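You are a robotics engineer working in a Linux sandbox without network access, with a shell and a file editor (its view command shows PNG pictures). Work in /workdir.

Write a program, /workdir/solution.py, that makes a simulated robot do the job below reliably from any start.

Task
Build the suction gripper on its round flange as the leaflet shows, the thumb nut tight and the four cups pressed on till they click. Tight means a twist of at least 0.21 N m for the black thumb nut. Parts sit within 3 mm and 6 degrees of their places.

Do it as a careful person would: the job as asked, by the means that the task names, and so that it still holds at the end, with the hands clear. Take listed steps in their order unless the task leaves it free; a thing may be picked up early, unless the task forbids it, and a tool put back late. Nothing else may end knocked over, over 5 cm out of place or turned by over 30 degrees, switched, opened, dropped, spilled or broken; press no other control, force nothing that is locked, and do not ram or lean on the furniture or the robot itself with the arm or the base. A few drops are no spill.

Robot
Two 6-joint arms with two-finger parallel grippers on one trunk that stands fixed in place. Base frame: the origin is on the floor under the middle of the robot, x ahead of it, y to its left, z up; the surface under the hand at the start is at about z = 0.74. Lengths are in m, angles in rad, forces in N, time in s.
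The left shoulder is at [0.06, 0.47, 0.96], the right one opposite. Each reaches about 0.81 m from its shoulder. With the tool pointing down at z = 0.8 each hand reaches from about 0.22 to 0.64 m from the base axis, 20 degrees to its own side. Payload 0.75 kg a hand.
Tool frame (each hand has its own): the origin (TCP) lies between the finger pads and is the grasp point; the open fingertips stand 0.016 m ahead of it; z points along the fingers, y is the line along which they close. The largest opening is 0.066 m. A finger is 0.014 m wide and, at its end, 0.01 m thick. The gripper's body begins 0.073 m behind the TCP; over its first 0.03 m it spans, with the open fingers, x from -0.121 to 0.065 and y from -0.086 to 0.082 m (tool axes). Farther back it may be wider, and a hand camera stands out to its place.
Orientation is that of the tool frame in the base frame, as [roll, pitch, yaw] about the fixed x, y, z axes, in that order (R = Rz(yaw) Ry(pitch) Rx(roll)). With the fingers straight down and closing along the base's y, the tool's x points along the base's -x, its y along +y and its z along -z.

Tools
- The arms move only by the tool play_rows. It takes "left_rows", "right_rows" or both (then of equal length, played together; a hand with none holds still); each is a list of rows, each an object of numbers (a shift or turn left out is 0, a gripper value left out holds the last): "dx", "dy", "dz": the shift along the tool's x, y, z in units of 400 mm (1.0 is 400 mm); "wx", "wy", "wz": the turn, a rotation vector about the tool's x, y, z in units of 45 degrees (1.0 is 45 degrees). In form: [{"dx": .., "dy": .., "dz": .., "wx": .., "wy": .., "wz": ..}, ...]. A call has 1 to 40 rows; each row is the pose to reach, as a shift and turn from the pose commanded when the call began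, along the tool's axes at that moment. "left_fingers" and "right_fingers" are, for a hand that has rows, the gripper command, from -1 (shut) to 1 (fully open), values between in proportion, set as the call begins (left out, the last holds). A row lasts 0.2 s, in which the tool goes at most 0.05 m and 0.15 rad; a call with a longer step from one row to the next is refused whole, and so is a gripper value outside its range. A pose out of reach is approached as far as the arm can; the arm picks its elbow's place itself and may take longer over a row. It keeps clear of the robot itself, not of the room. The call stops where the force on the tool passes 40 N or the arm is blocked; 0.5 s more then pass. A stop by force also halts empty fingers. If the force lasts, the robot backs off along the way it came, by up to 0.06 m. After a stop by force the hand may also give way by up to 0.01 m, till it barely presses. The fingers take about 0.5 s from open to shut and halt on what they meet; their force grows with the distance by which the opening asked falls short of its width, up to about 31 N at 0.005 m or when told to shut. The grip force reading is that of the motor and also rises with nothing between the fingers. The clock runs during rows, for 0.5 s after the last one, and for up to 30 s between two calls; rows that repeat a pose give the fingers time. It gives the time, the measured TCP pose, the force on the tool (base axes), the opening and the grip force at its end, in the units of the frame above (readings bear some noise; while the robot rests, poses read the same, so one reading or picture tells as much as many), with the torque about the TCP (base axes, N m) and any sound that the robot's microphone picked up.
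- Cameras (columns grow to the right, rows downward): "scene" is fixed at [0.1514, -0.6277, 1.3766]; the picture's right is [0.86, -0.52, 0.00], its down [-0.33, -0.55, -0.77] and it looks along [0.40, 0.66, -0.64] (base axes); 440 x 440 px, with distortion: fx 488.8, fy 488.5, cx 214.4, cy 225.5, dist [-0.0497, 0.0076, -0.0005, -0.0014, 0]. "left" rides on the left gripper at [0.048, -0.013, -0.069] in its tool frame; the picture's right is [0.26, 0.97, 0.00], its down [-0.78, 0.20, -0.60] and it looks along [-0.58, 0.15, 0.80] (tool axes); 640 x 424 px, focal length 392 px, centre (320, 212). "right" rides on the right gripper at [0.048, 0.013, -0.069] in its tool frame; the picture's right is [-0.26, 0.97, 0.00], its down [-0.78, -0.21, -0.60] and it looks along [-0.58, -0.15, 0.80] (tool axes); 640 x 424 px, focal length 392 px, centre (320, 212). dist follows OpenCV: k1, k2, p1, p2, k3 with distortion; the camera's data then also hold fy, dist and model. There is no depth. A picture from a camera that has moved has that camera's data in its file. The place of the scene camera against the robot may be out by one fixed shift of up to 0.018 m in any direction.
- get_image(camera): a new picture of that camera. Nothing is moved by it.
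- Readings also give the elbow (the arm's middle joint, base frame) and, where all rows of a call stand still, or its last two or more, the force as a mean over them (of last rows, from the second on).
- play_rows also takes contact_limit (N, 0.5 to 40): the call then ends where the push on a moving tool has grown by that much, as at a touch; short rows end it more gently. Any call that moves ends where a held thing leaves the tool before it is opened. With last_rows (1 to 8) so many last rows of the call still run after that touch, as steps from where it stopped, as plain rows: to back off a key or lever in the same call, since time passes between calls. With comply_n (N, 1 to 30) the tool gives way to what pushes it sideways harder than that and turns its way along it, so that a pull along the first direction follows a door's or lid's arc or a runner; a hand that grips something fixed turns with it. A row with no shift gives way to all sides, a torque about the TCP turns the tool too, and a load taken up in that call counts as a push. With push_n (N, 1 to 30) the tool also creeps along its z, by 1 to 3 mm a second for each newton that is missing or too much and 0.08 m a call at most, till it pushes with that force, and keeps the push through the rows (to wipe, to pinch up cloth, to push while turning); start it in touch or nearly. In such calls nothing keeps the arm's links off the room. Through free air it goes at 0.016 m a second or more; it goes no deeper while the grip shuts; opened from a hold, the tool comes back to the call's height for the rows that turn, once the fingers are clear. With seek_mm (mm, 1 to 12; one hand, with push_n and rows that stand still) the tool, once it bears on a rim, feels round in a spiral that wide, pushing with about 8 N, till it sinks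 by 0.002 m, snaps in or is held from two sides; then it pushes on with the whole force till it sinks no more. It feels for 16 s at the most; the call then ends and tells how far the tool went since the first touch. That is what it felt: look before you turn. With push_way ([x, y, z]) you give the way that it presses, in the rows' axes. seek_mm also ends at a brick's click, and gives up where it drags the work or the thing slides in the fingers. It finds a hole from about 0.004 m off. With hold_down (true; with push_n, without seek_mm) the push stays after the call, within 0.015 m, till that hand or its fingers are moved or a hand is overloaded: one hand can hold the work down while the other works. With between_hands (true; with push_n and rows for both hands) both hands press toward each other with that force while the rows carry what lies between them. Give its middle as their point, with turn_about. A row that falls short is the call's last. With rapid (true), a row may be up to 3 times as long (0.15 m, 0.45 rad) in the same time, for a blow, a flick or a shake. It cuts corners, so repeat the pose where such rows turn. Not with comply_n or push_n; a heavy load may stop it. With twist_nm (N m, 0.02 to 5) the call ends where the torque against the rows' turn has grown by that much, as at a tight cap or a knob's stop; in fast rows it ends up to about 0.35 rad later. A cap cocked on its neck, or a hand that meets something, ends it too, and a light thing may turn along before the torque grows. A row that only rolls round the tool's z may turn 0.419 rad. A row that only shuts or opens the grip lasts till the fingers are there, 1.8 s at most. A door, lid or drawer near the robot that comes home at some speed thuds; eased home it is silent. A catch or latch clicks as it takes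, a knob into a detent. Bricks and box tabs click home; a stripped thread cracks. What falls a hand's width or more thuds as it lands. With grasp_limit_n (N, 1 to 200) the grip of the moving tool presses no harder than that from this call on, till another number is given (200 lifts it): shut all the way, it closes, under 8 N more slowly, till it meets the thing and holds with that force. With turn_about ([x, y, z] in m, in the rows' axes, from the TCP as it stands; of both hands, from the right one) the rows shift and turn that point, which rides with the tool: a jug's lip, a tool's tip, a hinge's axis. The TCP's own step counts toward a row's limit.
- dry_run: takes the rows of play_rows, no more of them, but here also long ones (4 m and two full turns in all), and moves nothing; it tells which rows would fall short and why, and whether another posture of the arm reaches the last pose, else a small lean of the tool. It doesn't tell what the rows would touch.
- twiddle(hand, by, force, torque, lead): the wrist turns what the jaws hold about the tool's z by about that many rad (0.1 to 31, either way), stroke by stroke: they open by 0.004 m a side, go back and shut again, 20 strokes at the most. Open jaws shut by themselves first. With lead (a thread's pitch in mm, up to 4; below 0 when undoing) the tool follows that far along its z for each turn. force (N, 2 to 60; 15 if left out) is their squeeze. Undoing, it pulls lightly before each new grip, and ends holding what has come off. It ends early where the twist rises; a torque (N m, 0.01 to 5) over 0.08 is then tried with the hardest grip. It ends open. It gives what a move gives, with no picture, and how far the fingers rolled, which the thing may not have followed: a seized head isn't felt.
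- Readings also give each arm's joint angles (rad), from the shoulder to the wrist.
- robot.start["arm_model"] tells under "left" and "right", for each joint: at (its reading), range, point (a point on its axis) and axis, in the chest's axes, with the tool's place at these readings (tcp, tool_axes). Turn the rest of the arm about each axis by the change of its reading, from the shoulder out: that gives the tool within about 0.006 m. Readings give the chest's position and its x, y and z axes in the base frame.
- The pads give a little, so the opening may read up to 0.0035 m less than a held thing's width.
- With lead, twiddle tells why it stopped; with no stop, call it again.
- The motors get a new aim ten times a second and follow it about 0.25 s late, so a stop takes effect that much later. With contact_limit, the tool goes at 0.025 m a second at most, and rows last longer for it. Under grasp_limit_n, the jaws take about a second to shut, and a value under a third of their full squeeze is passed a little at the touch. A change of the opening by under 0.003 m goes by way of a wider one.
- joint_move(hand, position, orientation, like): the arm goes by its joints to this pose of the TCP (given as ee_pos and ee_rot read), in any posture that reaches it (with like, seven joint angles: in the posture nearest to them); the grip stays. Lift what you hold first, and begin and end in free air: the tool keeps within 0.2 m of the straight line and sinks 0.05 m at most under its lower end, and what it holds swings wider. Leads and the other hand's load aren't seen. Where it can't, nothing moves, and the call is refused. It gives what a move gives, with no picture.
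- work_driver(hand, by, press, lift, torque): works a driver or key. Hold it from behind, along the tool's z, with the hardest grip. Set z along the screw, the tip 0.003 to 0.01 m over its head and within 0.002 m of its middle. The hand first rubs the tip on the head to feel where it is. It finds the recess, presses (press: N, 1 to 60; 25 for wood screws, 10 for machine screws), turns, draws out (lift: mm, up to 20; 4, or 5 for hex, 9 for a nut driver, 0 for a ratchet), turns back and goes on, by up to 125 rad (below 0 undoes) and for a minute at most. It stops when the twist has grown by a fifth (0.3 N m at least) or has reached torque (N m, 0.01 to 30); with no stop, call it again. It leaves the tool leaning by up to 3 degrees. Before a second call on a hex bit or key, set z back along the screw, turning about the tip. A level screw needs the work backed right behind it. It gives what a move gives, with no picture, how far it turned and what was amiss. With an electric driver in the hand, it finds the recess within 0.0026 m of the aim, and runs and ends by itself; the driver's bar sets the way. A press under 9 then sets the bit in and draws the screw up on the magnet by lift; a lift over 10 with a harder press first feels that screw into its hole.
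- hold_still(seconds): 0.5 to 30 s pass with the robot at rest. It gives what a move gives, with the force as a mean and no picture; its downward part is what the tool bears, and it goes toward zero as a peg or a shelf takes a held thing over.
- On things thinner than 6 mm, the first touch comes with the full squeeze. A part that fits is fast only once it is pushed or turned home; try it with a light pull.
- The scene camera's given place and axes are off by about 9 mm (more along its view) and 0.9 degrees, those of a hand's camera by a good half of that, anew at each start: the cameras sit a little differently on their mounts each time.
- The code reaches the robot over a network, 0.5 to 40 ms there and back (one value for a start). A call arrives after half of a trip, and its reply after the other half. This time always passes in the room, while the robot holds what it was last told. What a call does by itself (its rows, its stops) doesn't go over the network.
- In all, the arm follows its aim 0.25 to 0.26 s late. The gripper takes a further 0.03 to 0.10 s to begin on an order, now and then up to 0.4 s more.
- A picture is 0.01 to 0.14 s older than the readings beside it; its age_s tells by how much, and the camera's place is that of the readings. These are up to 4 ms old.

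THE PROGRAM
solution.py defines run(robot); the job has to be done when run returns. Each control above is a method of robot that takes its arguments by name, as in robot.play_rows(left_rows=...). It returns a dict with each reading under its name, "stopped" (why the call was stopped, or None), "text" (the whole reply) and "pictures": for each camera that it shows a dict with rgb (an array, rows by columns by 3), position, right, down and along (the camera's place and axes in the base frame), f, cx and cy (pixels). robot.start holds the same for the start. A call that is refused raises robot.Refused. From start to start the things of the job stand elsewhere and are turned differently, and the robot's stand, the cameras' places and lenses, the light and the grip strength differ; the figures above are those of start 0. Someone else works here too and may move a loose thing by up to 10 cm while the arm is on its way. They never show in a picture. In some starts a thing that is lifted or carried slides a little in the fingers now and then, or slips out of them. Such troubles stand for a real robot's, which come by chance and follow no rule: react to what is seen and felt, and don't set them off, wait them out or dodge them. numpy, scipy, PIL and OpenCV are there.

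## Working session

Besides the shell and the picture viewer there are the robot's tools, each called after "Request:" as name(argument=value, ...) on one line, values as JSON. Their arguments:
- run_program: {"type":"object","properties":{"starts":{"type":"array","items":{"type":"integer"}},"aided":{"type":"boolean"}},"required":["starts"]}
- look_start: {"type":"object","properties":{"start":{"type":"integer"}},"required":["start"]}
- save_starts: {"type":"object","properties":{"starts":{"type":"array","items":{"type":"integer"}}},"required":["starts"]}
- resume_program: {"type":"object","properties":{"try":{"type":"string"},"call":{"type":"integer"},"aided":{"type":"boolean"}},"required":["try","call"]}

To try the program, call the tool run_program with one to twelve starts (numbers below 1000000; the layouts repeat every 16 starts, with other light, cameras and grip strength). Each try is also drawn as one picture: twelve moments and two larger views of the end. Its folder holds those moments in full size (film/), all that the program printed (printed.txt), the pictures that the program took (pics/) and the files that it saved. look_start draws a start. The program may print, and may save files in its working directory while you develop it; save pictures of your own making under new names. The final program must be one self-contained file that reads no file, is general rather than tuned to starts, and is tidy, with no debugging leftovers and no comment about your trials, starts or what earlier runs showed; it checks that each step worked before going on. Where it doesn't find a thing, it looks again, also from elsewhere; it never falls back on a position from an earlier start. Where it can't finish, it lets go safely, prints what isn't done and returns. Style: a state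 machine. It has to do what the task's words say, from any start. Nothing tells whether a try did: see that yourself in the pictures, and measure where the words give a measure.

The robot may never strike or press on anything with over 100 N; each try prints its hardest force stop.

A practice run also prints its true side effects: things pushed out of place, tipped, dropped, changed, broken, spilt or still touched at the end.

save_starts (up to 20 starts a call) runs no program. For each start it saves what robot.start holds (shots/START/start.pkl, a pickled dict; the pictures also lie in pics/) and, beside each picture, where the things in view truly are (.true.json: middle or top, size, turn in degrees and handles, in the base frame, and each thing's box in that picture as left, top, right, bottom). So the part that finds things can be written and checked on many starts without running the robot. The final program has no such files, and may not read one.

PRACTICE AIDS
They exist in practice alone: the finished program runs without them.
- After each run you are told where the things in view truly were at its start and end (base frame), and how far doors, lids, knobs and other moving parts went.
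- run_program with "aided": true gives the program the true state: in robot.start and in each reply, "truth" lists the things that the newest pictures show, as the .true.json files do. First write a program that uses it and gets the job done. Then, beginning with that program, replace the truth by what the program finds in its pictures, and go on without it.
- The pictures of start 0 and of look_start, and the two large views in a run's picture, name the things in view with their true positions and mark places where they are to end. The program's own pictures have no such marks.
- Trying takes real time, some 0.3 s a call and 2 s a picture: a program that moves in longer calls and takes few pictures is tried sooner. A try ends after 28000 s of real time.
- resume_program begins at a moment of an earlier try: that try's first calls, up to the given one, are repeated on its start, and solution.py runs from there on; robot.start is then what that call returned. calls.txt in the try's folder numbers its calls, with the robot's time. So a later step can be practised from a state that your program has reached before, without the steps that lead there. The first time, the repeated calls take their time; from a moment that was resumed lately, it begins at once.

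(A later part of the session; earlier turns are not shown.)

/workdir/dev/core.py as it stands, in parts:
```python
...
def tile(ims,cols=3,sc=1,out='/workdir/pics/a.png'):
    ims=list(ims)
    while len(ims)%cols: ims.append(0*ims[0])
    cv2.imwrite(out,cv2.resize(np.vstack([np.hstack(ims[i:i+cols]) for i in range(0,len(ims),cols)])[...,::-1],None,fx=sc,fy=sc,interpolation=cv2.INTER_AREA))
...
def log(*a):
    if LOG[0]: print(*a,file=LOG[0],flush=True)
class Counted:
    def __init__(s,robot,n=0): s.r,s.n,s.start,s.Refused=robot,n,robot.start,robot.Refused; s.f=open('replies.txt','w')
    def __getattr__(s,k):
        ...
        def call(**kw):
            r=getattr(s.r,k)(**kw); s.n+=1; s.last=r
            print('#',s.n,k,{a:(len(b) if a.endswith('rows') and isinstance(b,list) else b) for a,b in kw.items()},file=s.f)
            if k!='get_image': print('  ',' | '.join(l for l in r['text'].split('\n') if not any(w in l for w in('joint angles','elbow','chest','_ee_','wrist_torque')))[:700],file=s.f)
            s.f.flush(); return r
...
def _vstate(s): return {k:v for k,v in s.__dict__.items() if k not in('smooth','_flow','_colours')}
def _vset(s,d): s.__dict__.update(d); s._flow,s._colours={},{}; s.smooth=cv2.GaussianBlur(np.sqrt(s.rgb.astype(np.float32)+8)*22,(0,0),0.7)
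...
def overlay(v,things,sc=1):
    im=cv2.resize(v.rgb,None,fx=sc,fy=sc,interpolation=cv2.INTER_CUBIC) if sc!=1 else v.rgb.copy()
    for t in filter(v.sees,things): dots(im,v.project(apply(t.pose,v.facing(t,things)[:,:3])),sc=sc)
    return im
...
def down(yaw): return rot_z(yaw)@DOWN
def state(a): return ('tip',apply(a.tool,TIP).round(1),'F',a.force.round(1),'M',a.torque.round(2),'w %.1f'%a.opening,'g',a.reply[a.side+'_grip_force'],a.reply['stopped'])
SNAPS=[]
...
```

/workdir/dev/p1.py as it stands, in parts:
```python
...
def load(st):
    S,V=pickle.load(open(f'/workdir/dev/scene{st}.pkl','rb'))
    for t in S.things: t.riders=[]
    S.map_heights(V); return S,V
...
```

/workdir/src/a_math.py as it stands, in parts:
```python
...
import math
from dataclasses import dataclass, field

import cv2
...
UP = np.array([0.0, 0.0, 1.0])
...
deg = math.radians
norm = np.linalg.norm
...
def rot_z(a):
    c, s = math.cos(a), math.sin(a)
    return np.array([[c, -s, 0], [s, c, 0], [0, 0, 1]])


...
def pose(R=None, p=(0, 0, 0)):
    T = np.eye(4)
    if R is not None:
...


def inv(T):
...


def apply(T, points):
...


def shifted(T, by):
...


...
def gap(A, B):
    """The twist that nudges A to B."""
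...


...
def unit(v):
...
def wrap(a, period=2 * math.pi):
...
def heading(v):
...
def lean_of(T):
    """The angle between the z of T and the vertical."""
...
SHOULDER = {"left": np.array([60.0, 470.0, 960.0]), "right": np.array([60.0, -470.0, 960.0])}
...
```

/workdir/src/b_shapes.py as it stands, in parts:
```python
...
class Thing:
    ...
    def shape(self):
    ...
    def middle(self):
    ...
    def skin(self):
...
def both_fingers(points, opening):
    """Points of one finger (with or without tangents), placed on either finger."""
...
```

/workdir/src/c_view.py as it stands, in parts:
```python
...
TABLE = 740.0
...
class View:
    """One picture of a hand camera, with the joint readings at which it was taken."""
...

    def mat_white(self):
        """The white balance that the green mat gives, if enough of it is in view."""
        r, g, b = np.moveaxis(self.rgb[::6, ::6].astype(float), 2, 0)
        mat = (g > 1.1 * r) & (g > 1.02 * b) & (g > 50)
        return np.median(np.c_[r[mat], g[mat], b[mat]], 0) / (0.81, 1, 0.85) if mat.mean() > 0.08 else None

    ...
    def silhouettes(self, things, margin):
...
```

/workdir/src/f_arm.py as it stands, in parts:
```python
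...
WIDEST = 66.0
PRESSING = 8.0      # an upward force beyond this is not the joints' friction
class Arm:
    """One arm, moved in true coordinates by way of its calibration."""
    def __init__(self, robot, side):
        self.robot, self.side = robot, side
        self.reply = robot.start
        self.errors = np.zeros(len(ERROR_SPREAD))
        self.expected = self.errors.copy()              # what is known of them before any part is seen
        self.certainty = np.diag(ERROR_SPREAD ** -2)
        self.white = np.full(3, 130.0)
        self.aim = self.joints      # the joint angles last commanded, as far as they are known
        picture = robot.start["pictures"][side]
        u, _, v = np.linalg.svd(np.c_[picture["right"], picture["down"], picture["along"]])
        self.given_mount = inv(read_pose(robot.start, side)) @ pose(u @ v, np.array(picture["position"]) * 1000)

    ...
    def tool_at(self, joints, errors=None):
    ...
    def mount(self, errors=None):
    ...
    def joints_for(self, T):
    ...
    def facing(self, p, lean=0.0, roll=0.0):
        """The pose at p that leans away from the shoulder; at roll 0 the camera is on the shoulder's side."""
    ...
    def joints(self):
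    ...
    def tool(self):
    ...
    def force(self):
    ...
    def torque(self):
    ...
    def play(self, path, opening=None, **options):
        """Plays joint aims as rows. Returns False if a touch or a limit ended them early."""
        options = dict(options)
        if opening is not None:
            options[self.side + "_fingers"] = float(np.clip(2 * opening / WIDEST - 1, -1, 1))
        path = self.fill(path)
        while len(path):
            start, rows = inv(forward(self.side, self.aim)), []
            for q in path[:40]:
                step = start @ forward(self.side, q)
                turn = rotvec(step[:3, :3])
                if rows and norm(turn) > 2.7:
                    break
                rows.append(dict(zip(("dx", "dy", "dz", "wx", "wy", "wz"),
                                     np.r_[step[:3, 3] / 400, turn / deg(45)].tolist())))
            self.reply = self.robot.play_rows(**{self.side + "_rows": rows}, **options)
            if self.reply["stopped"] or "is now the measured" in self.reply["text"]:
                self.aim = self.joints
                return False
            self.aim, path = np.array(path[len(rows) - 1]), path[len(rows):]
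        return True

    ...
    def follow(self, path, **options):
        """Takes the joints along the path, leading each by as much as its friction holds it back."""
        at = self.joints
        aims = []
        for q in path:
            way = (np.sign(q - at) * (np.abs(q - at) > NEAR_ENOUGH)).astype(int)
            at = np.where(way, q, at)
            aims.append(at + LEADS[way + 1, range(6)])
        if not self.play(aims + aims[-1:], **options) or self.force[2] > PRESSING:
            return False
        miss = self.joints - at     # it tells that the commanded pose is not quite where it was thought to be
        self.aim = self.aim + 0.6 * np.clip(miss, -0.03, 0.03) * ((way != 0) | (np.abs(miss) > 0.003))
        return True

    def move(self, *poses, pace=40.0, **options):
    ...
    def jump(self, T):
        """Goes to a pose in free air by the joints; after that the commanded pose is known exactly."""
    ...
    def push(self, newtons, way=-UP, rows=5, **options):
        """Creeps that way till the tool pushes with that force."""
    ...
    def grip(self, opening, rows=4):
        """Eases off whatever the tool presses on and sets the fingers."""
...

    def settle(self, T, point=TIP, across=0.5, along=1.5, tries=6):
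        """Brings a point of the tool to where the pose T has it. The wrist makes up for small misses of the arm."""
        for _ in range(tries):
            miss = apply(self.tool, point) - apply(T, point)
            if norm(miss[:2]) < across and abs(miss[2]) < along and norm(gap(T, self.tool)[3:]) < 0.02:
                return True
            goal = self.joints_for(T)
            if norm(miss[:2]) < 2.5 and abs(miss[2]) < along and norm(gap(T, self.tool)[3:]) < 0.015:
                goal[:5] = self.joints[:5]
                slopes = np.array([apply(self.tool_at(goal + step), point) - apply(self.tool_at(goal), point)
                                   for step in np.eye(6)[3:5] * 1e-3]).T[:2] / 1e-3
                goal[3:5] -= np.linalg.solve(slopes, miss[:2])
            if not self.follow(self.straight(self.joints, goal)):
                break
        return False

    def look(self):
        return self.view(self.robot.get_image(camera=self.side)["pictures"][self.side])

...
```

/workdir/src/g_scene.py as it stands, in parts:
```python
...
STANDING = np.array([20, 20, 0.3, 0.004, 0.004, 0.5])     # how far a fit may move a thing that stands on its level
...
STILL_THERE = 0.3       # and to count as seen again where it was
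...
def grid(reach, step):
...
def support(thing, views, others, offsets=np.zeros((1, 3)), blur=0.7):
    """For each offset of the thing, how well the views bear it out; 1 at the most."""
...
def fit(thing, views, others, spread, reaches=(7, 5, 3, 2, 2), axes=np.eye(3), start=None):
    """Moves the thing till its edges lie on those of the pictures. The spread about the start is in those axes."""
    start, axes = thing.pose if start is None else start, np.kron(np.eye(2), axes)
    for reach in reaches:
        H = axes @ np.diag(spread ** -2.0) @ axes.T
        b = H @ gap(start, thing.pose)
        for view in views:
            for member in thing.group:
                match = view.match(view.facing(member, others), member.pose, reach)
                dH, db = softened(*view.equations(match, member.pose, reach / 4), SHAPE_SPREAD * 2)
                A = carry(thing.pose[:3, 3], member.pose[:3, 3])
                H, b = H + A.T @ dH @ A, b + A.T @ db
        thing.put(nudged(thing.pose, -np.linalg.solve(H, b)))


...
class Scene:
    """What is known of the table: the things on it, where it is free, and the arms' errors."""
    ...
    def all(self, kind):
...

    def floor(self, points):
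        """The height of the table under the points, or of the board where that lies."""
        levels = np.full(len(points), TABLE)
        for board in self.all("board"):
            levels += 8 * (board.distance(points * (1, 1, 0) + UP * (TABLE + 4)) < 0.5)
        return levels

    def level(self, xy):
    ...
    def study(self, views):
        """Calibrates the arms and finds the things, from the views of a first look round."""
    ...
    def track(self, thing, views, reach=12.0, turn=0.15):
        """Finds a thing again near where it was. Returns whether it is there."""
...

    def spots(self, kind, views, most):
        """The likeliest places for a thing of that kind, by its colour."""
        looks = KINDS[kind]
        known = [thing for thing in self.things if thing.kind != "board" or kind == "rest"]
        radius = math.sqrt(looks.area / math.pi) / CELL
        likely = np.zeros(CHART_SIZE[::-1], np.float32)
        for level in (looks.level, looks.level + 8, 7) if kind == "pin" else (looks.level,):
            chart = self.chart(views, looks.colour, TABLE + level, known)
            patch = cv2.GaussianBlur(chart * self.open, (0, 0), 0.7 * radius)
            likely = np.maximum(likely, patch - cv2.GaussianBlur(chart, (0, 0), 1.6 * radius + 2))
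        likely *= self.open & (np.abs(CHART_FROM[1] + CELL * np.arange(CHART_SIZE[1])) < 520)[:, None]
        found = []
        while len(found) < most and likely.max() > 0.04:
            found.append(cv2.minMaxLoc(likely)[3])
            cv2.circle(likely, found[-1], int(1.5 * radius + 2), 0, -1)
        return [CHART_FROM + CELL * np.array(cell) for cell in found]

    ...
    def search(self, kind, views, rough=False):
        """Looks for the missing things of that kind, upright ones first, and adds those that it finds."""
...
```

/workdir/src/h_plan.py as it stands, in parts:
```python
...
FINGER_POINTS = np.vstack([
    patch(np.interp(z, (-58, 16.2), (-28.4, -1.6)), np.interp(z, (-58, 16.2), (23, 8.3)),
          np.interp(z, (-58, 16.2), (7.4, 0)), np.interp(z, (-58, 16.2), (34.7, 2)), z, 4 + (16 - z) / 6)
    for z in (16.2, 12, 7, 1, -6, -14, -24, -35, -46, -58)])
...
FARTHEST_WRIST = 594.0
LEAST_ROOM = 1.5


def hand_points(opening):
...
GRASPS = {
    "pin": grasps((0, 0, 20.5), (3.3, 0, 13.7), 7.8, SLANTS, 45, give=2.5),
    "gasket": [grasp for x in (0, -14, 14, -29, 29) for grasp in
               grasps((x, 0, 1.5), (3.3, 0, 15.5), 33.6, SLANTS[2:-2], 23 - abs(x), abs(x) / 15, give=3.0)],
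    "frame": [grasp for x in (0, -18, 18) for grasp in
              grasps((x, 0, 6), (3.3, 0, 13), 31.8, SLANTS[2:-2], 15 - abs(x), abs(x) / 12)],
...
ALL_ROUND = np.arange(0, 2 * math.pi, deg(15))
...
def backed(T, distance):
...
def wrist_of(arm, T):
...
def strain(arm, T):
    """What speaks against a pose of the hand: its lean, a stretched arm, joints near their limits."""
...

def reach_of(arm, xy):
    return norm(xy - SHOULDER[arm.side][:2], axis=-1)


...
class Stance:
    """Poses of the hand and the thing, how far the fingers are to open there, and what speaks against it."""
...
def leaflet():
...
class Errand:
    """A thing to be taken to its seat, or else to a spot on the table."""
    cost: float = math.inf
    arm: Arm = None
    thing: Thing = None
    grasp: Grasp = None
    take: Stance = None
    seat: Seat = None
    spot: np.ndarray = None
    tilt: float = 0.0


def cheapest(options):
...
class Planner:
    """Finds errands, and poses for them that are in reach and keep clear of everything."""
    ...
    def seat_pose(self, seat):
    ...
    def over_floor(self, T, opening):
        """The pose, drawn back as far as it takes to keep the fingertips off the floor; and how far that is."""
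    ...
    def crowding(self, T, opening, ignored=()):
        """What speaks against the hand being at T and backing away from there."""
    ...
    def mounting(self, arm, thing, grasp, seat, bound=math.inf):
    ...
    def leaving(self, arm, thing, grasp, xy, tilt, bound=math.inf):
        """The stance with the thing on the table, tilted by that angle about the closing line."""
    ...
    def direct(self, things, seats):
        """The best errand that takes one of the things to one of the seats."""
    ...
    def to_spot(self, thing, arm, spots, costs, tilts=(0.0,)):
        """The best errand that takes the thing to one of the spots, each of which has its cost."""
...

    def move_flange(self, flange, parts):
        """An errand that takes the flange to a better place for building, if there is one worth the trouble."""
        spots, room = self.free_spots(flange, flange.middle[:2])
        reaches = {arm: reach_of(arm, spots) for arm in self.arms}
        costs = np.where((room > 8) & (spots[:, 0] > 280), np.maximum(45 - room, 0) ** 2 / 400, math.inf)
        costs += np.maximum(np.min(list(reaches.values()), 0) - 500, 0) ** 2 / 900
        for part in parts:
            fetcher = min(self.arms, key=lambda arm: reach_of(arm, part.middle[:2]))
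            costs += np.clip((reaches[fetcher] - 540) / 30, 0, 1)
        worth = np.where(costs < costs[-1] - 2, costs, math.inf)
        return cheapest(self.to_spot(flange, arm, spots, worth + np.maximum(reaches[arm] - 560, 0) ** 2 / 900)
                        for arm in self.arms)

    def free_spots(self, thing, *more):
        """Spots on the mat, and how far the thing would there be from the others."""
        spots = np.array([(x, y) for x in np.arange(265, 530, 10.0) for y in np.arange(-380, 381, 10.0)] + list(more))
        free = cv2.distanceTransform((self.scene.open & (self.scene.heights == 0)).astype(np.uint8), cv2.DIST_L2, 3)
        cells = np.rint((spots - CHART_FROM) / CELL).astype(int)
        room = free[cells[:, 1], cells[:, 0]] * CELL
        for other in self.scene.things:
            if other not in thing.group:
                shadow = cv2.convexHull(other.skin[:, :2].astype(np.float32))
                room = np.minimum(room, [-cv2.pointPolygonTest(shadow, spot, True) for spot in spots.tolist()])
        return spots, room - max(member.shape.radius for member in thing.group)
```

View /workdir/pics/a.png

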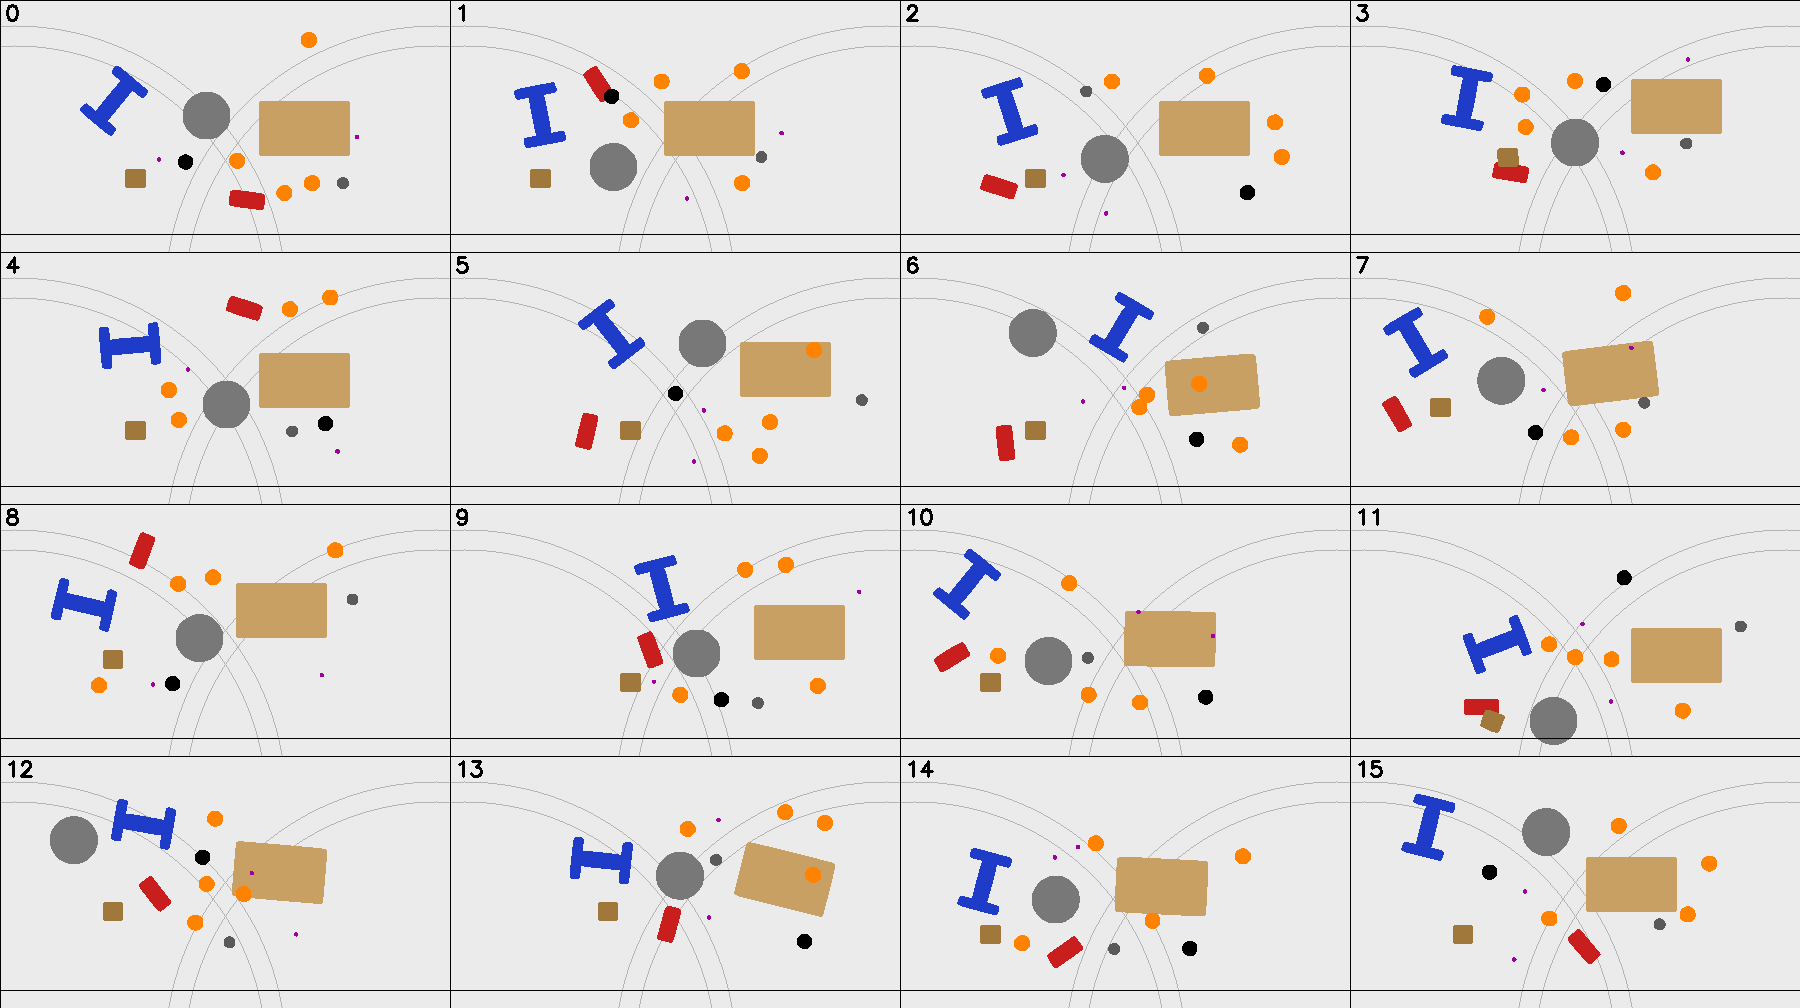

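```bash
cd /workdir; python3 - <<'EOF'
import re
p='src/f_arm.py'; s=open(p).read()
a=s.index('    def settle(self'); b=s.index('    def look(self):')
s=s[:a]+s[b:]
s=s.replace('''        self.aim = self.joints      # the joint angles last commanded, as far as they are known
''','''        self.aim = self.joints      # the joint angles last commanded, as far as they are known
        self.clicks = 0             # how many were heard while this arm moved
''')
s=s.replace('''            if self.reply["stopped"] or "is now the measured" in self.reply["text"]:
''','''            self.clicks += any(sound in self.reply["text"].partition("heard:")[2] for sound in ("snap", "click"))
            if self.reply["stopped"] or "is now the measured" in self.reply["text"]:
''')
s=s.replace('''        if not self.play(aims + aims[-1:], **options) or self.force[2] > PRESSING:
            return False
        miss = self.joints - at     # it tells that the commanded pose is not quite where it was thought to be
        self.aim = self.aim + 0.6 * np.clip(miss, -0.03, 0.03) * ((way != 0) | (np.abs(miss) > 0.003))
        return True
''','''        if not self.play(aims + aims[-1:], **options):
            return False
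        if self.force[2] < PRESSING:
            miss = self.joints - at     # it tells that the commanded pose is not quite where it was thought to be
            self.aim = self.aim + 0.6 * np.clip(miss, -0.03, 0.03) * ((way != 0) | (np.abs(miss) > 0.003))
        return True
''')
open(p,'w').write(s)

p='src/c_view.py'; s=open(p).read()
s=s.replace('''    def mat_white(self):''','''    def cover(self, things):
        self.blind = self.blind | self.silhouettes(things, 4)
        self._flow, self._colours = {}, {}

    def mat_white(self):''')
open(p,'w').write(s)

p='src/h_plan.py'; s=open(p).read()
s=s.replace('''    """A thing to be taken to its seat, or else to a spot on the table."""''','''    """A thing to be taken to its seat, or else to a spot on the table; without a grasp it is shoved there."""''')
a=s.index('    def move_flange(self'); b=s.index('    def free_spots(self')
s=s[:a]+'''    def move_flange(self, flange, parts):
        """An errand that takes the flange to a better place for building, if there is one worth the trouble."""
        spots, room = self.free_spots(flange, flange.middle[:2])
        room += max(member.shape.radius for member in flange.group) - flange.shape.radius
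        reaches = {arm: reach_of(arm, spots) for arm in self.arms}
        costs = np.maximum(45 - room, 0) ** 2 / 300 + np.maximum(280 - spots[:, 0], 0) / 10
        costs += np.maximum(np.min(list(reaches.values()), 0) - 500, 0) ** 2 / 600
        costs += norm(spots - spots[-1], axis=1) / 200
        for part in parts:
            fetcher = min(self.arms, key=lambda arm: reach_of(arm, part.middle[:2]))
            costs += np.clip((reaches[fetcher] - 530) / 60, 0, 1) * max(part.shape.radius / 16, 0.8)
        worth = np.where((costs < costs[-1] - 2) & (room > 8), costs, math.inf)
        return cheapest(self.to_spot(flange, arm, spots, worth + np.maximum(reaches[arm] - 560, 0) ** 2 / 900)
                        for arm in self.arms)

    def shove(self, thing):
        """The best errand that pushes the thing into the open with the shut fingers."""
        best, fingers = Errand(), np.vstack(both_fingers(FINGER_POINTS, 0))
        for turn in ALL_ROUND:
            way = rot_z(turn)[:, 0]
            room = self.scene.room(np.vstack([thing.skin + way * k * SHOVE for k in (0.5, 0.75, 1)]), thing.group)
            for arm, lean, roll, height in product(self.arms, (0, 15, 30), (0, math.pi), (3, 10, 17)):
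                R = arm.facing(thing.middle, deg(lean), turn + roll - heading(thing.middle - SHOULDER[arm.side]))[:3, :3]
                start = pose(R, np.r_[thing.middle[:2], self.scene.level(thing.middle[:2]) + height] - R @ TIP)
                cost = max(20 - room, 0) / 3 + height / 10
                if room < 2 or cost + strain(arm, start) > best.cost or thing.distance(apply(start, fingers)).min() > 0:
                    continue
                while thing.distance(apply(start, fingers)).min() < 6:
                    start = shifted(start, -2 * way)
                for T in (shifted(start, way * k * SHOVE) for k in (0, 0.5, 1)):
                    cost += (strain(arm, T) + self.crowding(T, 0, thing.group)) / 3
                best = cheapest([best, Errand(cost, arm, thing, None, Stance(cost, start), None,
                                              (start[:3, 3] + way * SHOVE)[:2])])
        return best

    # ways

    def way(self, arm, goal):
        """Poses that take the hand up, over what is on the table and down to the goal."""
        start = arm.tool
        twist = gap(start, goal)
        if norm(twist[:2]) < 45 and norm(twist[3:]) < 0.3 and norm(twist[:2]) < 10 + abs(twist[2]):
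            return [goal]
        line_of_flight = np.linspace(start[:2, 3], goal[:2, 3], 20)
        tops = [thing.skin[:, 2].max() for thing in self.scene.things
                if norm(line_of_flight - thing.middle[:2], axis=1).min() < thing.shape.radius + 150]
        cruise = max(tops + [TABLE + 45]) + 70
        ends = [shifted(T, UP * max(cruise - T[2, 3], 0)) for T in (start, goal)]
        return [drawn_in(arm, ends[0], FARTHEST_WRIST), drawn_in(arm, ends[0], 570, 540),
                drawn_in(arm, ends[1], 570, 540), drawn_in(arm, ends[1], FARTHEST_WRIST), goal]

    def viewpoint(self, arm, target, roll, distance):
        """A pose from which the camera has the target just ahead of the fingers, as far as the arm allows."""
        poses = []
        for lean in (-15, 0, 15, 30):
            T = arm.facing(target, deg(lean), roll)
            T = shifted(T, target - apply(T @ arm.mount(), (0, -0.2 * distance, distance)))
            T[:3, 3] = np.clip(T[:3, 3], (260, -420, TABLE + 150), (540, 420, math.inf))
            poses.append(T)
        return drawn_in(arm, min(poses, key=lambda T: max(norm(wrist_of(arm, T)), 570)), 570)

'''+s[b:]
s=s.replace('''def reach_of(arm, xy):''','''def drawn_in(arm, T, reach, farthest_x=math.inf):
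    """The pose, brought nearer to the shoulder till the wrist is within that reach."""
    T = shifted(T, (min(farthest_x - T[0, 3], 0), 0, 0))
    while norm(wrist_of(arm, T)) > reach and norm(wrist_of(arm, T)[:2]) > 100:
        T = shifted(T, -3 * unit(wrist_of(arm, T) * (1, 1, 0)))
    return T


def reach_of(arm, xy):''')
s=s.replace('LEAST_ROOM = 1.5\n','LEAST_ROOM = 1.5\nSHOVE = 40.0\n')
open(p,'w').write(s)
p='src/a_math.py'; s=open(p).read()
s=s.replace('from dataclasses import dataclass, field\n','from collections import Counter\nfrom dataclasses import dataclass, field, replace\nfrom itertools import product\n')
open(p,'w').write(s)
EOF
cat > src/k_job.py <<'EOF'


# ---------------------------------------------------------------- the job

# Where the left hand looks from (x, y, z, lean and roll in degrees); the right one mirrors it.
ROUNDS = [[(270, 320, 940, -15, 30), (280, 360, 920, -20, -45), (380, 230, 960, 5, -95), (470, 310, 900, -20, 30),
           (420, 120, 920, -20, 30), (500, 40, 930, 25, 105), (270, 30, 930, -15, -15)],
          [(300, 380, 960, -10, 100), (330, 300, 950, -5, -150), (450, 330, 930, -10, -30), (520, 220, 920, 0, 0),
           (400, 160, 950, 0, 150), (440, 50, 920, 5, -40), (320, 80, 940, 0, -120)]]
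PARK = (300, 400, 1000, 0, 0)
IN_HAND = np.array([0.7, 0.3, 1.2, 0.01, 0.08, 0.01])   # how far a fit may move a held thing, in the tool's axes
EASY = 7.0          # an errand that costs no more than this needs no second thought
MOST_ERRANDS = 14   # for one seat
TIGHT = 0.3         # N m


class Job:
    """The state machine. Each state is a method that does one step, checks it and returns the next state."""

    def __init__(self, robot):
        self.robot = robot
        self.arms = {side: Arm(robot, side) for side in SHOULDER}
        self.scene = Scene(self.arms)
        self.planner = Planner(self.scene)
        self.seats = leaflet()
        self.errand = Errand()
        self.goal = Stance()        # where the held thing is to go
        self.hold = None            # its pose in the tool frame, as last measured
        self.gripped = None         # and as the fingers shut on it
        self.width = 0.0
        self.tries = 0              # to put it in its seat
        self.moves = Counter()      # how often each thing was put elsewhere on the table
        self.last_seen = None       # where a missing thing was
        self.searches = 0
        self.trouble = None

    def run(self):
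        state = self.survey
        while state:
            log('==', state.__name__, self.robot.n, 't %.0f' % self.robot.t)  # dev
            state = state()

    @property
    def arm(self):
        return self.errand.arm

    @property
    def thing(self):
        return self.errand.thing

    @property
    def flange(self):
        return self.scene.all("flange")[0]

    def loose(self, kind):
        return [thing for thing in self.scene.all(kind) if thing not in self.flange.group]

    # moving and looking

    def station(self, arm, x, y, z, lean, roll):
        side = 1 if arm.side == "left" else -1
        return arm.facing((x, side * y, z), deg(lean), deg(side * roll))

    def fly(self, arm, T, opening=None):
        """Takes the hand to T over the things. Returns whether it got there, and with what it held."""
        for _ in range(3):
            arrived = arm.move(*self.planner.way(arm, T), opening=opening)
            if not arrived: log('  flight stopped', arm.reply['stopped'], state(arm))  # dev
            if arrived or self.slipped():
                return arrived and not self.slipped()
        return False

    def park(self, arm):
        T = self.station(arm, *PARK)
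        if norm(gap(arm.tool, T)[:3]) > 40:
            self.fly(arm, T)

    def travel(self, arm, T, opening=None):
        for other in self.arms.values():
            if other is not arm:
                self.park(other)
        return self.fly(arm, T, opening)

    def slipped(self):
        return self.hold is not None and abs(self.arm.opening - self.width) > 2.5

    def look(self, arm):
        """A picture. If that hand holds a thing, it is measured in the fingers and then blanked out."""
        view = arm.look()
        if self.hold is not None and arm is self.arm:
            thing, axes = self.thing, view.tool[:3, :3]
            thing.put(view.tool @ self.gripped)
            slides = np.array([(x, 0, z) for x in np.arange(-4.0, 5) for z in np.arange(-8.0, 11)])
            scores = support(thing, [view], thing.group, slides @ axes.T)
            fit(thing, [view], thing.group, IN_HAND, axes=axes)
            log('  in hand', gap(self.gripped, inv(view.tool) @ thing.pose), 'sup %.2f' % support(thing, [view], thing.group)[0], 'slide', slides[scores.argmax()], '%.2f' % scores.max(), 'w %.1f' % arm.opening)  # dev
            if scores.max() > support(thing, [view], thing.group)[0] + 0.1:
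                self.gripped = shifted(self.gripped, slides[scores.argmax()])
                thing.put(view.tool @ self.gripped)
                fit(thing, [view], thing.group, IN_HAND, axes=axes)
            self.hold = inv(view.tool) @ thing.pose
            keep(view, self.scene.things + thing.group)  # dev
            view.cover(thing.group)
        return view

    def look_round(self, stations):
        views = []
        for arm in self.arms.values():
            for station in stations:
                self.travel(arm, self.station(arm, *station), None if self.hold is not None else WIDEST)
                views.append(self.look(arm))
        return views

    def look_at(self, target, distance=270.0):
        """Views of a place from three sides."""
        arm = min(self.arms.values(), key=lambda arm: reach_of(arm, target[:2]))
        views = []
        for roll in (-70, 0, 70):
            self.travel(arm, self.planner.viewpoint(arm, target, deg(roll), distance),
                        None if self.hold is not None else WIDEST)
            views.append(self.look(arm))
        return views

    def lose(self, thing):
        if thing in self.scene.things:
            self.scene.things.remove(thing)
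        self.last_seen = np.r_[thing.middle[:2], TABLE]
        self.searches = 0
        return self.find

    def let_go(self, opening):
        """Opens the fingers and draws them back."""
        self.arm.grip(opening)
        self.hold = None
        for distance in (15, 45):
            self.arm.move(backed(self.arm.tool, distance), pace=15)

    # states: finding things and planning

    def survey(self):
        views = [arm.view(self.robot.start["pictures"][side]) for side, arm in self.arms.items()]
        for arm in self.arms.values():
            arm.jump(self.station(arm, *PARK))
        self.scene.study(views + self.look_round(ROUNDS[0]))
        for t in self.scene.things: log('  ', t.kind, t.middle.round(1), 'lean %.0f' % math.degrees(lean_of(t.pose)))  # dev
        self.searches = 2
        return self.find if self.scene.missing() else self.choose

    def find(self):
        """Looks for what is missing: near where it was, then all over the table, then from other sides."""
        views = self.look_round(ROUNDS[(self.searches - 1) % 2]) if self.searches else self.look_at(self.last_seen)
        self.searches += 1
        for kind in self.scene.missing():
            self.scene.search(kind, views)
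            for t in self.scene.all(kind): log('   found', t.kind, t.middle.round(1), 'lean %.0f' % math.degrees(lean_of(t.pose)))  # dev
        for v in views: keep(v, self.scene.things)  # dev
        return self.find if self.scene.missing() and self.searches < 4 else self.choose

    def choose(self):
        """Picks the next step of the leaflet and an errand that serves it."""
        seat = next((seat for seat in self.seats if not seat.fast), None)
        if seat is None:
            return self.inspect
        seat.tries += 1
        if not self.scene.all("flange") or not (seat.part or self.loose(seat.kind)):
            return self.give_up("a part is nowhere to be seen")
        if seat.tries > MOST_ERRANDS:
            return self.give_up(f"the {seat.kind} would not go on")
        self.errand = self.plan(seat)
        log('  errand', desc(self.errand))  # dev
        if self.errand.cost < math.inf:
            return self.approach
        if seat.part:
            return self.tighten
        return self.give_up(f"no hand can take the {seat.kind} to its place")

    def plan(self, seat):
        planner, errand = self.planner, Errand()
        if not self.flange.riders and not self.moves[self.flange]:
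            errand = planner.move_flange(self.flange, [thing for thing in self.scene.things
                                                       if thing.kind in GRASPS and thing is not self.flange])
        if errand.cost < math.inf or seat.part:
            return errand
        things = self.loose(seat.kind)
        seats = [other for other in self.seats if other.kind == seat.kind and not other.part]
        errand = planner.direct(things, seats)
        if errand.cost > EASY:
            log('  direct', desc(errand))  # dev
            for thing in things:
                relay = planner.relay(thing, seats)
                errand = cheapest([errand, replace(relay, cost=relay.cost + 3 + 6 * self.moves[thing])])
        if errand.cost > 4 * EASY:
            shove = cheapest(map(planner.shove, things))
            errand = cheapest([errand, replace(shove, cost=shove.cost + 3 * EASY)])
        return errand

    # states: taking a thing

    def approach(self):
        """Brings the hand over the thing and looks till that is seen to lie still."""
        arm, thing, take = self.arm, self.thing, self.errand.take
        if take.thing is not None and not thing.riders:
            thing.pose = take.thing
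        planned, offset = thing.middle, inv(thing.pose) @ take.tool
        for distance in (60, 30, 28, 26):
            if not self.travel(arm, backed(take.tool, distance), take.opening if self.errand.grasp else WIDEST):
                break
            before = thing.middle
            view = self.look(arm)
            there = self.scene.track(thing, [view])
            log('  seen', there, (thing.middle - before).round(1), 'sup %.2f' % support(thing, [view], self.scene.things)[0]); keep(view, self.scene.things)  # dev
            if not there:
                return self.lose(thing)
            if norm(thing.middle - planned) > 5:
                break
            take.tool, take.thing = self.planner.over_floor(thing.pose @ offset, take.opening)[0], thing.pose
            if distance < 60 and norm(thing.middle - before) < 1.5:
                return self.grasp if self.errand.grasp else self.shove
        return self.choose

    def lower(self, T, steps, way):
        """Brings the hand down to T along that way, in steps that take up its errors. Returns how far it is short."""
        arm = self.arm
        for distance in steps + (0, 0, 0):
            short = gap(arm.tool, T)[:3] @ way
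            if distance == 0 and (short < 1 or arm.force[2] > PRESSING):
                break
            if not arm.move(shifted(T, -distance * way), pace=8):
                return math.inf
            log('    down', distance, err(arm, shifted(T, -distance * way)), 'fz %.1f' % arm.force[2])  # dev
        return gap(arm.tool, T)[:3] @ way

    def grasp(self):
        arm, thing, take, grasp = self.arm, self.thing, self.errand.take, self.errand.grasp
        if self.lower(take.tool, (10, 3), take.tool[:3, 2]) < grasp.give:
            arm.grip(0)
            log('  shut', err(arm, take.tool), state(arm))  # dev
            if -3.5 < arm.opening - grasp.width < 1.5:
                planned, found = inv(take.tool) @ thing.pose, inv(arm.tool) @ thing.pose
                self.hold = self.gripped = shifted(planned, (found - planned)[:3, 3] * (1, 0, 1))
                self.width, self.tries = arm.opening, 0
                self.scene.things = [other for other in self.scene.things if other not in thing.group]
                return self.lift
        self.let_go(take.opening)
        return self.lose(thing)

    def lift(self):
        arm, errand = self.arm, self.errand
        for height in (20, 40):
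            if not self.slipped():
                arm.move(drawn_in(arm, shifted(arm.tool, UP * height), FARTHEST_WRIST), pace=height / 2)
        if self.slipped():
            return self.recover
        self.look(arm)
        grasp = replace(errand.grasp, hold=self.hold)
        if errand.seat:
            self.goal = self.planner.mounting(arm, self.thing, grasp, errand.seat)
        else:
            self.goal = self.planner.leaving(arm, self.thing, grasp, errand.spot, errand.tilt)
        if self.goal.tool is None:
            return self.put_back
        return self.align if errand.seat else self.set_down

    def shove(self):
        arm, start = self.arm, self.errand.take.tool
        arm.grip(0)
        if self.lower(start, (10, 3), start[:3, 2]) < 2:
            arm.move(pose(start[:3, :3], np.r_[self.errand.spot, start[2, 3]]), pace=6, contact_limit=15)
        arm.move(backed(arm.tool, 60), pace=15)
        return self.lose(self.thing)

    def recover(self):
        """The thing has left the fingers, or has turned in them."""
        arm, thing = self.arm, self.thing
        log('  slipped', state(arm))  # dev
        thing.put(arm.tool @ self.hold)
        if arm.opening > 2:
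            self.width = arm.opening
            return self.put_back
        self.hold = None
        return self.lose(thing)

    # states: putting it down

    def put_back(self):
        self.goal = self.errand.take
        return self.set_down

    def set_down(self):
        arm, thing, goal = self.arm, self.thing, self.goal
        self.moves[thing] += 1
        if not self.travel(arm, shifted(goal.thing @ inv(self.hold), UP * 30)) and self.slipped():
            return self.recover
        self.look(arm)
        self.lower(self.planner.over_floor(goal.thing @ inv(self.hold), self.width)[0], (10, 3), -UP)
        thing.put(pose(goal.thing[:3, :3], np.r_[(arm.tool @ self.hold)[:2, 3], goal.thing[2, 3]]))
        thing.tipped = lean_of(thing.pose) > 0.05
        self.scene.things += thing.group
        self.let_go(goal.opening)
        view = self.look(arm)
        before = thing.middle  # dev
        there = self.scene.track(thing, [view])
        log('  set down', there, (thing.middle - before).round(1), 'sup %.2f' % support(thing, [view], self.scene.things)[0]); keep(view, self.scene.things)  # dev
        return self.choose if there and not thing.tipped else self.lose(thing)

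    # states: mounting it

    def over_seat(self, height):
        """The pose of the hand that has the held part this high above its seat."""
        seat = self.planner.seat_pose(self.errand.seat)
        turn = heading(self.goal.thing[:3, 0]) - heading(seat[:3, 0])
        turn -= wrap(turn, math.pi) if self.thing.shape.period else 0
        return shifted(seat, UP * height) @ pose(rot_z(turn)) @ inv(self.hold)

    def shortfall(self):
        return (self.arm.tool @ self.hold)[2, 3] - self.planner.seat_pose(self.errand.seat)[2, 3]

    def sight_base(self, view, reach=12.0):
        """Finds the flange again, with all that is on it. Returns whether it is there."""
        before = self.flange.pose  # dev
        there = self.scene.track(self.flange, [view], reach)
        for frame in self.flange.riders:
            if there and frame.kind == "frame":
                fit(frame, [view], self.scene.things, STANDING, (3, 2, 2))
        log('  flange', there, gap(before, self.flange.pose)[[0, 1, 2, 5]], 'sup %.2f' % support(self.flange, [view], self.scene.things)[0])  # dev
        return there

    def align(self):
        """Brings the part over its seat, measuring both in the same pictures."""
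        arm, seat = self.arm, self.errand.seat
        self.tries += 1
        if self.tries > 4:
            return self.put_back
        aside = arm.tool[:3, :3] @ np.zeros(3)
        for height in (35, 14):
            if not self.travel(arm, self.over_seat(seat.entry + height)):
                return self.recover if self.slipped() else self.align
            if not self.sight_base(self.look(arm)):
                return self.put_back
        return self.insert

    def insert(self):
        """Lowers the part into its seat with a light push, and feels round if it bears on a rim."""
        arm, seat = self.arm, self.errand.seat
        for height in (8, 4, 1.5):
            arm.move(self.over_seat(seat.entry + height), pace=8)
            log('    down', height, err(arm, self.over_seat(seat.entry + height), self.hold[:3, 3]), 'fz %.1f' % arm.force[2])  # dev
        clicks = arm.clicks
        for options in ({}, {"seek_mm": 3}, {"seek_mm": 3}):
            arm.push(3, rows=12, **options)
            log('  push', options, 'short %.1f' % self.shortfall(), err(arm, self.over_seat(0), self.hold[:3, 3]), state(arm), tail(arm))  # dev
            for newtons in (8, 14):
                if seat.kind == "cup" and arm.clicks == clicks and self.shortfall() < seat.entry - 3:
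                    arm.push(newtons)
                    log('  press', newtons, 'short %.1f' % self.shortfall(), state(arm), tail(arm))  # dev
            if self.slipped() or arm.clicks > clicks or self.shortfall() < seat.enough:
                break
        if self.slipped():
            return self.recover
        self.look(arm)
        if arm.clicks > clicks if seat.kind == "cup" else self.shortfall() < seat.enough:
            return self.release
        arm.move(shifted(arm.tool, UP * (seat.entry + 10 - self.shortfall())), pace=8)
        return self.align

    def release(self):
        """Lets the part go and checks that it is in its seat."""
        arm, thing, seat = self.arm, self.thing, self.errand.seat
        shift = (arm.tool @ self.hold - self.planner.seat_pose(seat))[:3, 3] * (1, 1, 0)
        self.flange.put(shifted(self.flange.pose, shift))
        self.let_go(self.goal.opening)
        view = self.look(arm)
        self.scene.things.append(thing)
        thing.pose, thing.tipped = self.planner.seat_pose(seat), False
        self.flange.riders.append(thing)
        self.sight_base(view)
        height = self.scene.height_over(thing, [view], seat.entry + 4)
        log('  CHECK', seat.kind, height); keep(view, self.scene.things)  # dev
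        if height < max(seat.enough if seat.kind == "nut" else 0, 2.5):
            seat.part, seat.fast = thing, seat.kind != "nut"
            thing.pose = shifted(thing.pose, UP * height * (seat.kind == "nut"))
            return self.choose
        self.flange.riders.remove(thing)
        return self.lose(thing)

    def tighten(self):
        """Turns the nut down stroke by stroke, pressing the work onto the mat, till the twist rises."""
        seat = next(seat for seat in self.seats if seat.kind == "nut")
        nut, grasp = seat.part, GRASPS["nut"][0]
        arm = min(self.arms.values(), key=lambda arm: reach_of(arm, nut.middle[:2]))
        self.errand = Errand(arm=arm, thing=nut, seat=seat)

        def around_nut():
            q = arm.joints_for(pose(None, nut.pose[:3, 3]) @ inv(grasp.hold))
            return arm.tool_at(np.r_[q[:5], -2.7])

        self.travel(arm, backed(around_nut(), 45), grasp.width + 14)
        for stroke in range(14):
            view = self.look(arm)
            self.sight_base(view)
            nut.pose = self.planner.seat_pose(seat)
            height = self.scene.height_over(nut, [view], seat.entry + 4)
            log('  nut', stroke, height); keep(view, self.scene.things)  # dev
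            nut.pose = shifted(nut.pose, UP * height)
            self.lower(around_nut(), (10, 3), -UP)
            arm.grip(0)
            log('  shut', err(arm, around_nut()), state(arm))  # dev
            for k in range(4):
                free = arm.play([arm.aim + np.r_[0, 0, 0, 0, 0, 1.35]], push_n=6, twist_nm=TIGHT)
                arm.aim = arm.joints
                log('   roll', free, 'q5 %.2f' % arm.joints[5], err(arm, around_nut(), np.zeros(3)), state(arm), tail(arm))  # dev
                if not free:
                    break
            arm.grip(grasp.width + 14)
            arm.move(backed(arm.tool, 25), pace=15)
            if not free:
                seat.fast = True
                self.sight_base(self.look(arm), 20)  # dev
                return self.choose
            arm.move(backed(around_nut(), 25))
        seat.fast = True  # dev
        return self.choose

    # states: the end

    def inspect(self):
        views = self.look_at(self.flange.middle, 200.0)
        self.scene.track(self.flange, views)
        for v in views: keep(v, self.scene.things)  # dev
        for seat in self.seats:
            seat.part.pose = self.planner.seat_pose(seat)
            log('  FINAL', seat.kind, self.scene.height_over(seat.part, views, seat.entry + 4))  # dev
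        return self.finish

    def give_up(self, why):
        self.trouble = why
        return self.finish

    def finish(self):
        for arm in self.arms.values():
            self.park(arm)
        undone = [seat.kind for seat in self.seats if not seat.fast]
        print(f"Not done: {', '.join(undone)} ({self.trouble})." if undone else "The suction gripper is built.")


def run(robot):
    Job(robot).run()
EOF
python3 - <<'EOF'
p='/workdir/src/g_scene.py'; s=open(p).read()
s=s.replace('''    def floor(self, points):''','''    def missing(self):
        return [kind for kind, looks in KINDS.items() if len(self.all(kind)) < looks.count]

    def floor(self, points):''')
s=s.replace('''    def spots(self, kind, views, most):''','''    def height_over(self, thing, views, most):
        """How far the thing is above where it is thought to be; infinite if it isn't seen there at all."""
        offsets = np.array([spot + UP * z for z in np.arange(-2, most, 0.5) for spot in grid(0.8, 0.4)])
        scores = support(thing, views, self.things, offsets)
        log('    height', offsets[scores.argmax()], '%.2f' % scores.max(), 'at seat %.2f' % scores[np.abs(offsets[:, 2]) < 1.1].max())  # dev
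        return offsets[scores.argmax(), 2] if scores.max() > STILL_THERE else math.inf

    def spots(self, kind, views, most):''')
open(p,'w').write(s)
p='/workdir/dev/core.py'; s=open(p).read()
s=s.replace("s.f=open('replies.txt','w')","s.f=open('replies.txt','w'); s.t=0")
s=s.replace("s.n+=1; s.last=r","s.n+=1; s.last=r; s.t=r.get('t',s.t)")
s=s.replace("def state(a): return ('tip',apply(a.tool,TIP).round(1),'F',a.force.round(1),'M',a.torque.round(2),'w %.1f'%a.opening,'g',a.reply[a.side+'_grip_force'],a.reply['stopped'])",
"def state(a): return 'F %s M %s w %.1f g %.0f'%(a.force.round(1),a.torque.round(2),a.opening,a.reply[a.side+'_grip_force'])")
s+='''
def err(a,P,pt=TIP): return (rot_z(-a.joints[0])@(apply(a.tool,pt)-apply(P,pt))).round(1)
def tail(a): return ' | '.join(l for l in a.reply['text'].split('\\n') if l and not l.startswith(('t:','left_','right_','chest','left joints','right joints','stops so')))[:300]
def keep(v,things):
    import copy
    w=copy.copy(v) if 0 else View.__new__(View); w.__dict__.update(_vstate(v)); n=len(SNAPS); SNAPS.append(0); log('     [snap %d]'%n)
    os.makedirs('snaps',exist_ok=True); w.rgb=cv2.imencode('.jpg',w.rgb,[1,95])[1]; w.blind=np.packbits(w.blind)
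    pickle.dump((w.__dict__,[(t.kind,t.pose.copy()) for t in things]),open('snaps/%d.pkl'%n,'wb'))
def load_snap(run,n):
    d,th=pickle.load(open(f'/workdir/runs/{run}/snaps/{n}.pkl','rb')); d['rgb']=cv2.imdecode(d['rgb'],1); d['blind']=np.unpackbits(d['blind']).reshape(424,640)>0
    v=View.__new__(View); _vset(v,d); return v,[Thing(k,T,lean_of(T)>.05) for k,T in th]
def desc(e):
    if e.cost==math.inf: return 'none'
    sl=math.degrees(math.acos(np.clip(-e.grasp.hold[2,2],-1,1))) if e.grasp else 0
    return '%s %-6s (%d,%d) cost %.1f take %.1f lean %d open %d slant %d -> %s'%(e.arm.side[0],e.thing.kind,*e.thing.middle[:2],e.cost,e.take.cost,math.degrees(math.pi-lean_of(e.take.tool)),e.take.opening-(e.grasp.width if e.grasp else 0),sl,'seat' if e.seat else ('shove ' if not e.grasp else '')+str((e.spot.round(),round(e.tilt,1))))
'''
open(p,'w').write(s)
EOF
cat > dev/snaps.py <<'EOF'
from core import *
import sys
sel=[load_snap(sys.argv[1],int(k)) for k in sys.argv[2].split(',')]
raw=len(sys.argv)>5
tile([v.rgb if raw else overlay(v,t) for v,t in sel],int(sys.argv[3]),float(sys.argv[4]) if len(sys.argv)>4 else .8)
EOF
cat > solution.py <<'EOF'
import sys; sys.path.insert(0,'/workdir/dev')
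import core
@core.guarded
def run(robot): core.Job(robot).run()
EOF
sed -i 's/^            log(.==., state.__name__/            log("==", state.__name__/' src/k_job.py
cd dev; export OMP_NUM_THREADS=1 OPENBLAS_NUM_THREADS=1; python3 -c "import core"; grep -n "state(arm)" ../src/k_job.py | head -3
```

```text
68:            if not arrived: log('  flight stopped', arm.reply['stopped'], state(arm))  # dev
237:            log('  shut', err(arm, take.tool), state(arm))  # dev
275:        log('  slipped', state(arm))  # dev
```

Request:
run_program(starts=[18])

```text
start 18: the program ran to its end; ended at 597 s after 246 calls; force stops 0; side effects: none; picture: runs/017_start18/film.png
truly, at the start (base frame, m): gripper flange middle [0.368, 0.046, 0.777], turned 32.0 degrees; dowel pin middle [0.247, 0.043, 0.755], turned -23.0 degrees; dowel pin middle [0.332, 0.138, 0.755], turned 18.0 degrees; red gasket middle [0.306, 0.281, 0.742], turned 72.0 degrees; blue cup frame middle [0.473, 0.257, 0.758], turned 18.0 degrees; thick washer middle [0.518, 0.087, 0.742], turned -165.0 degrees; black thumb nut middle [0.293, -0.271, 0.747], turned -96.0 degrees; orange suction cup middle [0.372, -0.347, 0.754], turned -77.0 degrees; orange suction cup middle [0.449, -0.332, 0.754], turned 84.0 degrees; orange suction cup middle [0.553, -0.181, 0.754], turned 131.0 degrees; orange suction cup middle [0.54, 0.03, 0.754], turned -111.0 degrees; wooden rest block middle [0.325, 0.2, 0.747], turned -90.0 degrees; wooden parts board middle [0.435, -0.175, 0.749], turned -90.0 degrees
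truly, at the end (base frame, m): gripper flange middle [0.378, 0.044, 0.777], turned 31.0 degrees; dowel pin middle [0.401, 0.058, 0.783], turned 21.0 degrees; dowel pin middle [0.355, 0.03, 0.783], turned 156.0 degrees; red gasket middle [0.377, 0.044, 0.784], turned -148.0 degrees; blue cup frame middle [0.379, 0.044, 0.804], turned 32.0 degrees; thick washer middle [0.518, 0.087, 0.742], turned -165.0 degrees; black thumb nut middle [0.293, -0.271, 0.747], turned -96.0 degrees; orange suction cup middle [0.372, -0.347, 0.754], turned -77.0 degrees; orange suction cup middle [0.449, -0.332, 0.754], turned 84.0 degrees; orange suction cup middle [0.553, -0.181, 0.754], turned 131.0 degrees; orange suction cup middle [0.54, 0.03, 0.754], turned -111.0 degrees; red mushroom head middle [0.345, 0.56, 0.754], turned -90.0 degrees; new element middle [0.395, -0.59, 0.767], turned -90.0 degrees; wooden rest block middle [0.325, 0.2, 0.747], turned -90.0 degrees; white fuse middle [0.47, 0.573, 0.765], turned -90.0 degrees; orange lamp lens middle [0.31, 0.63, 0.751], turned -90.0 degrees
Not done: frame, washer, nut, cup, cup, cup, cup (a part is nowhere to be seen).
```

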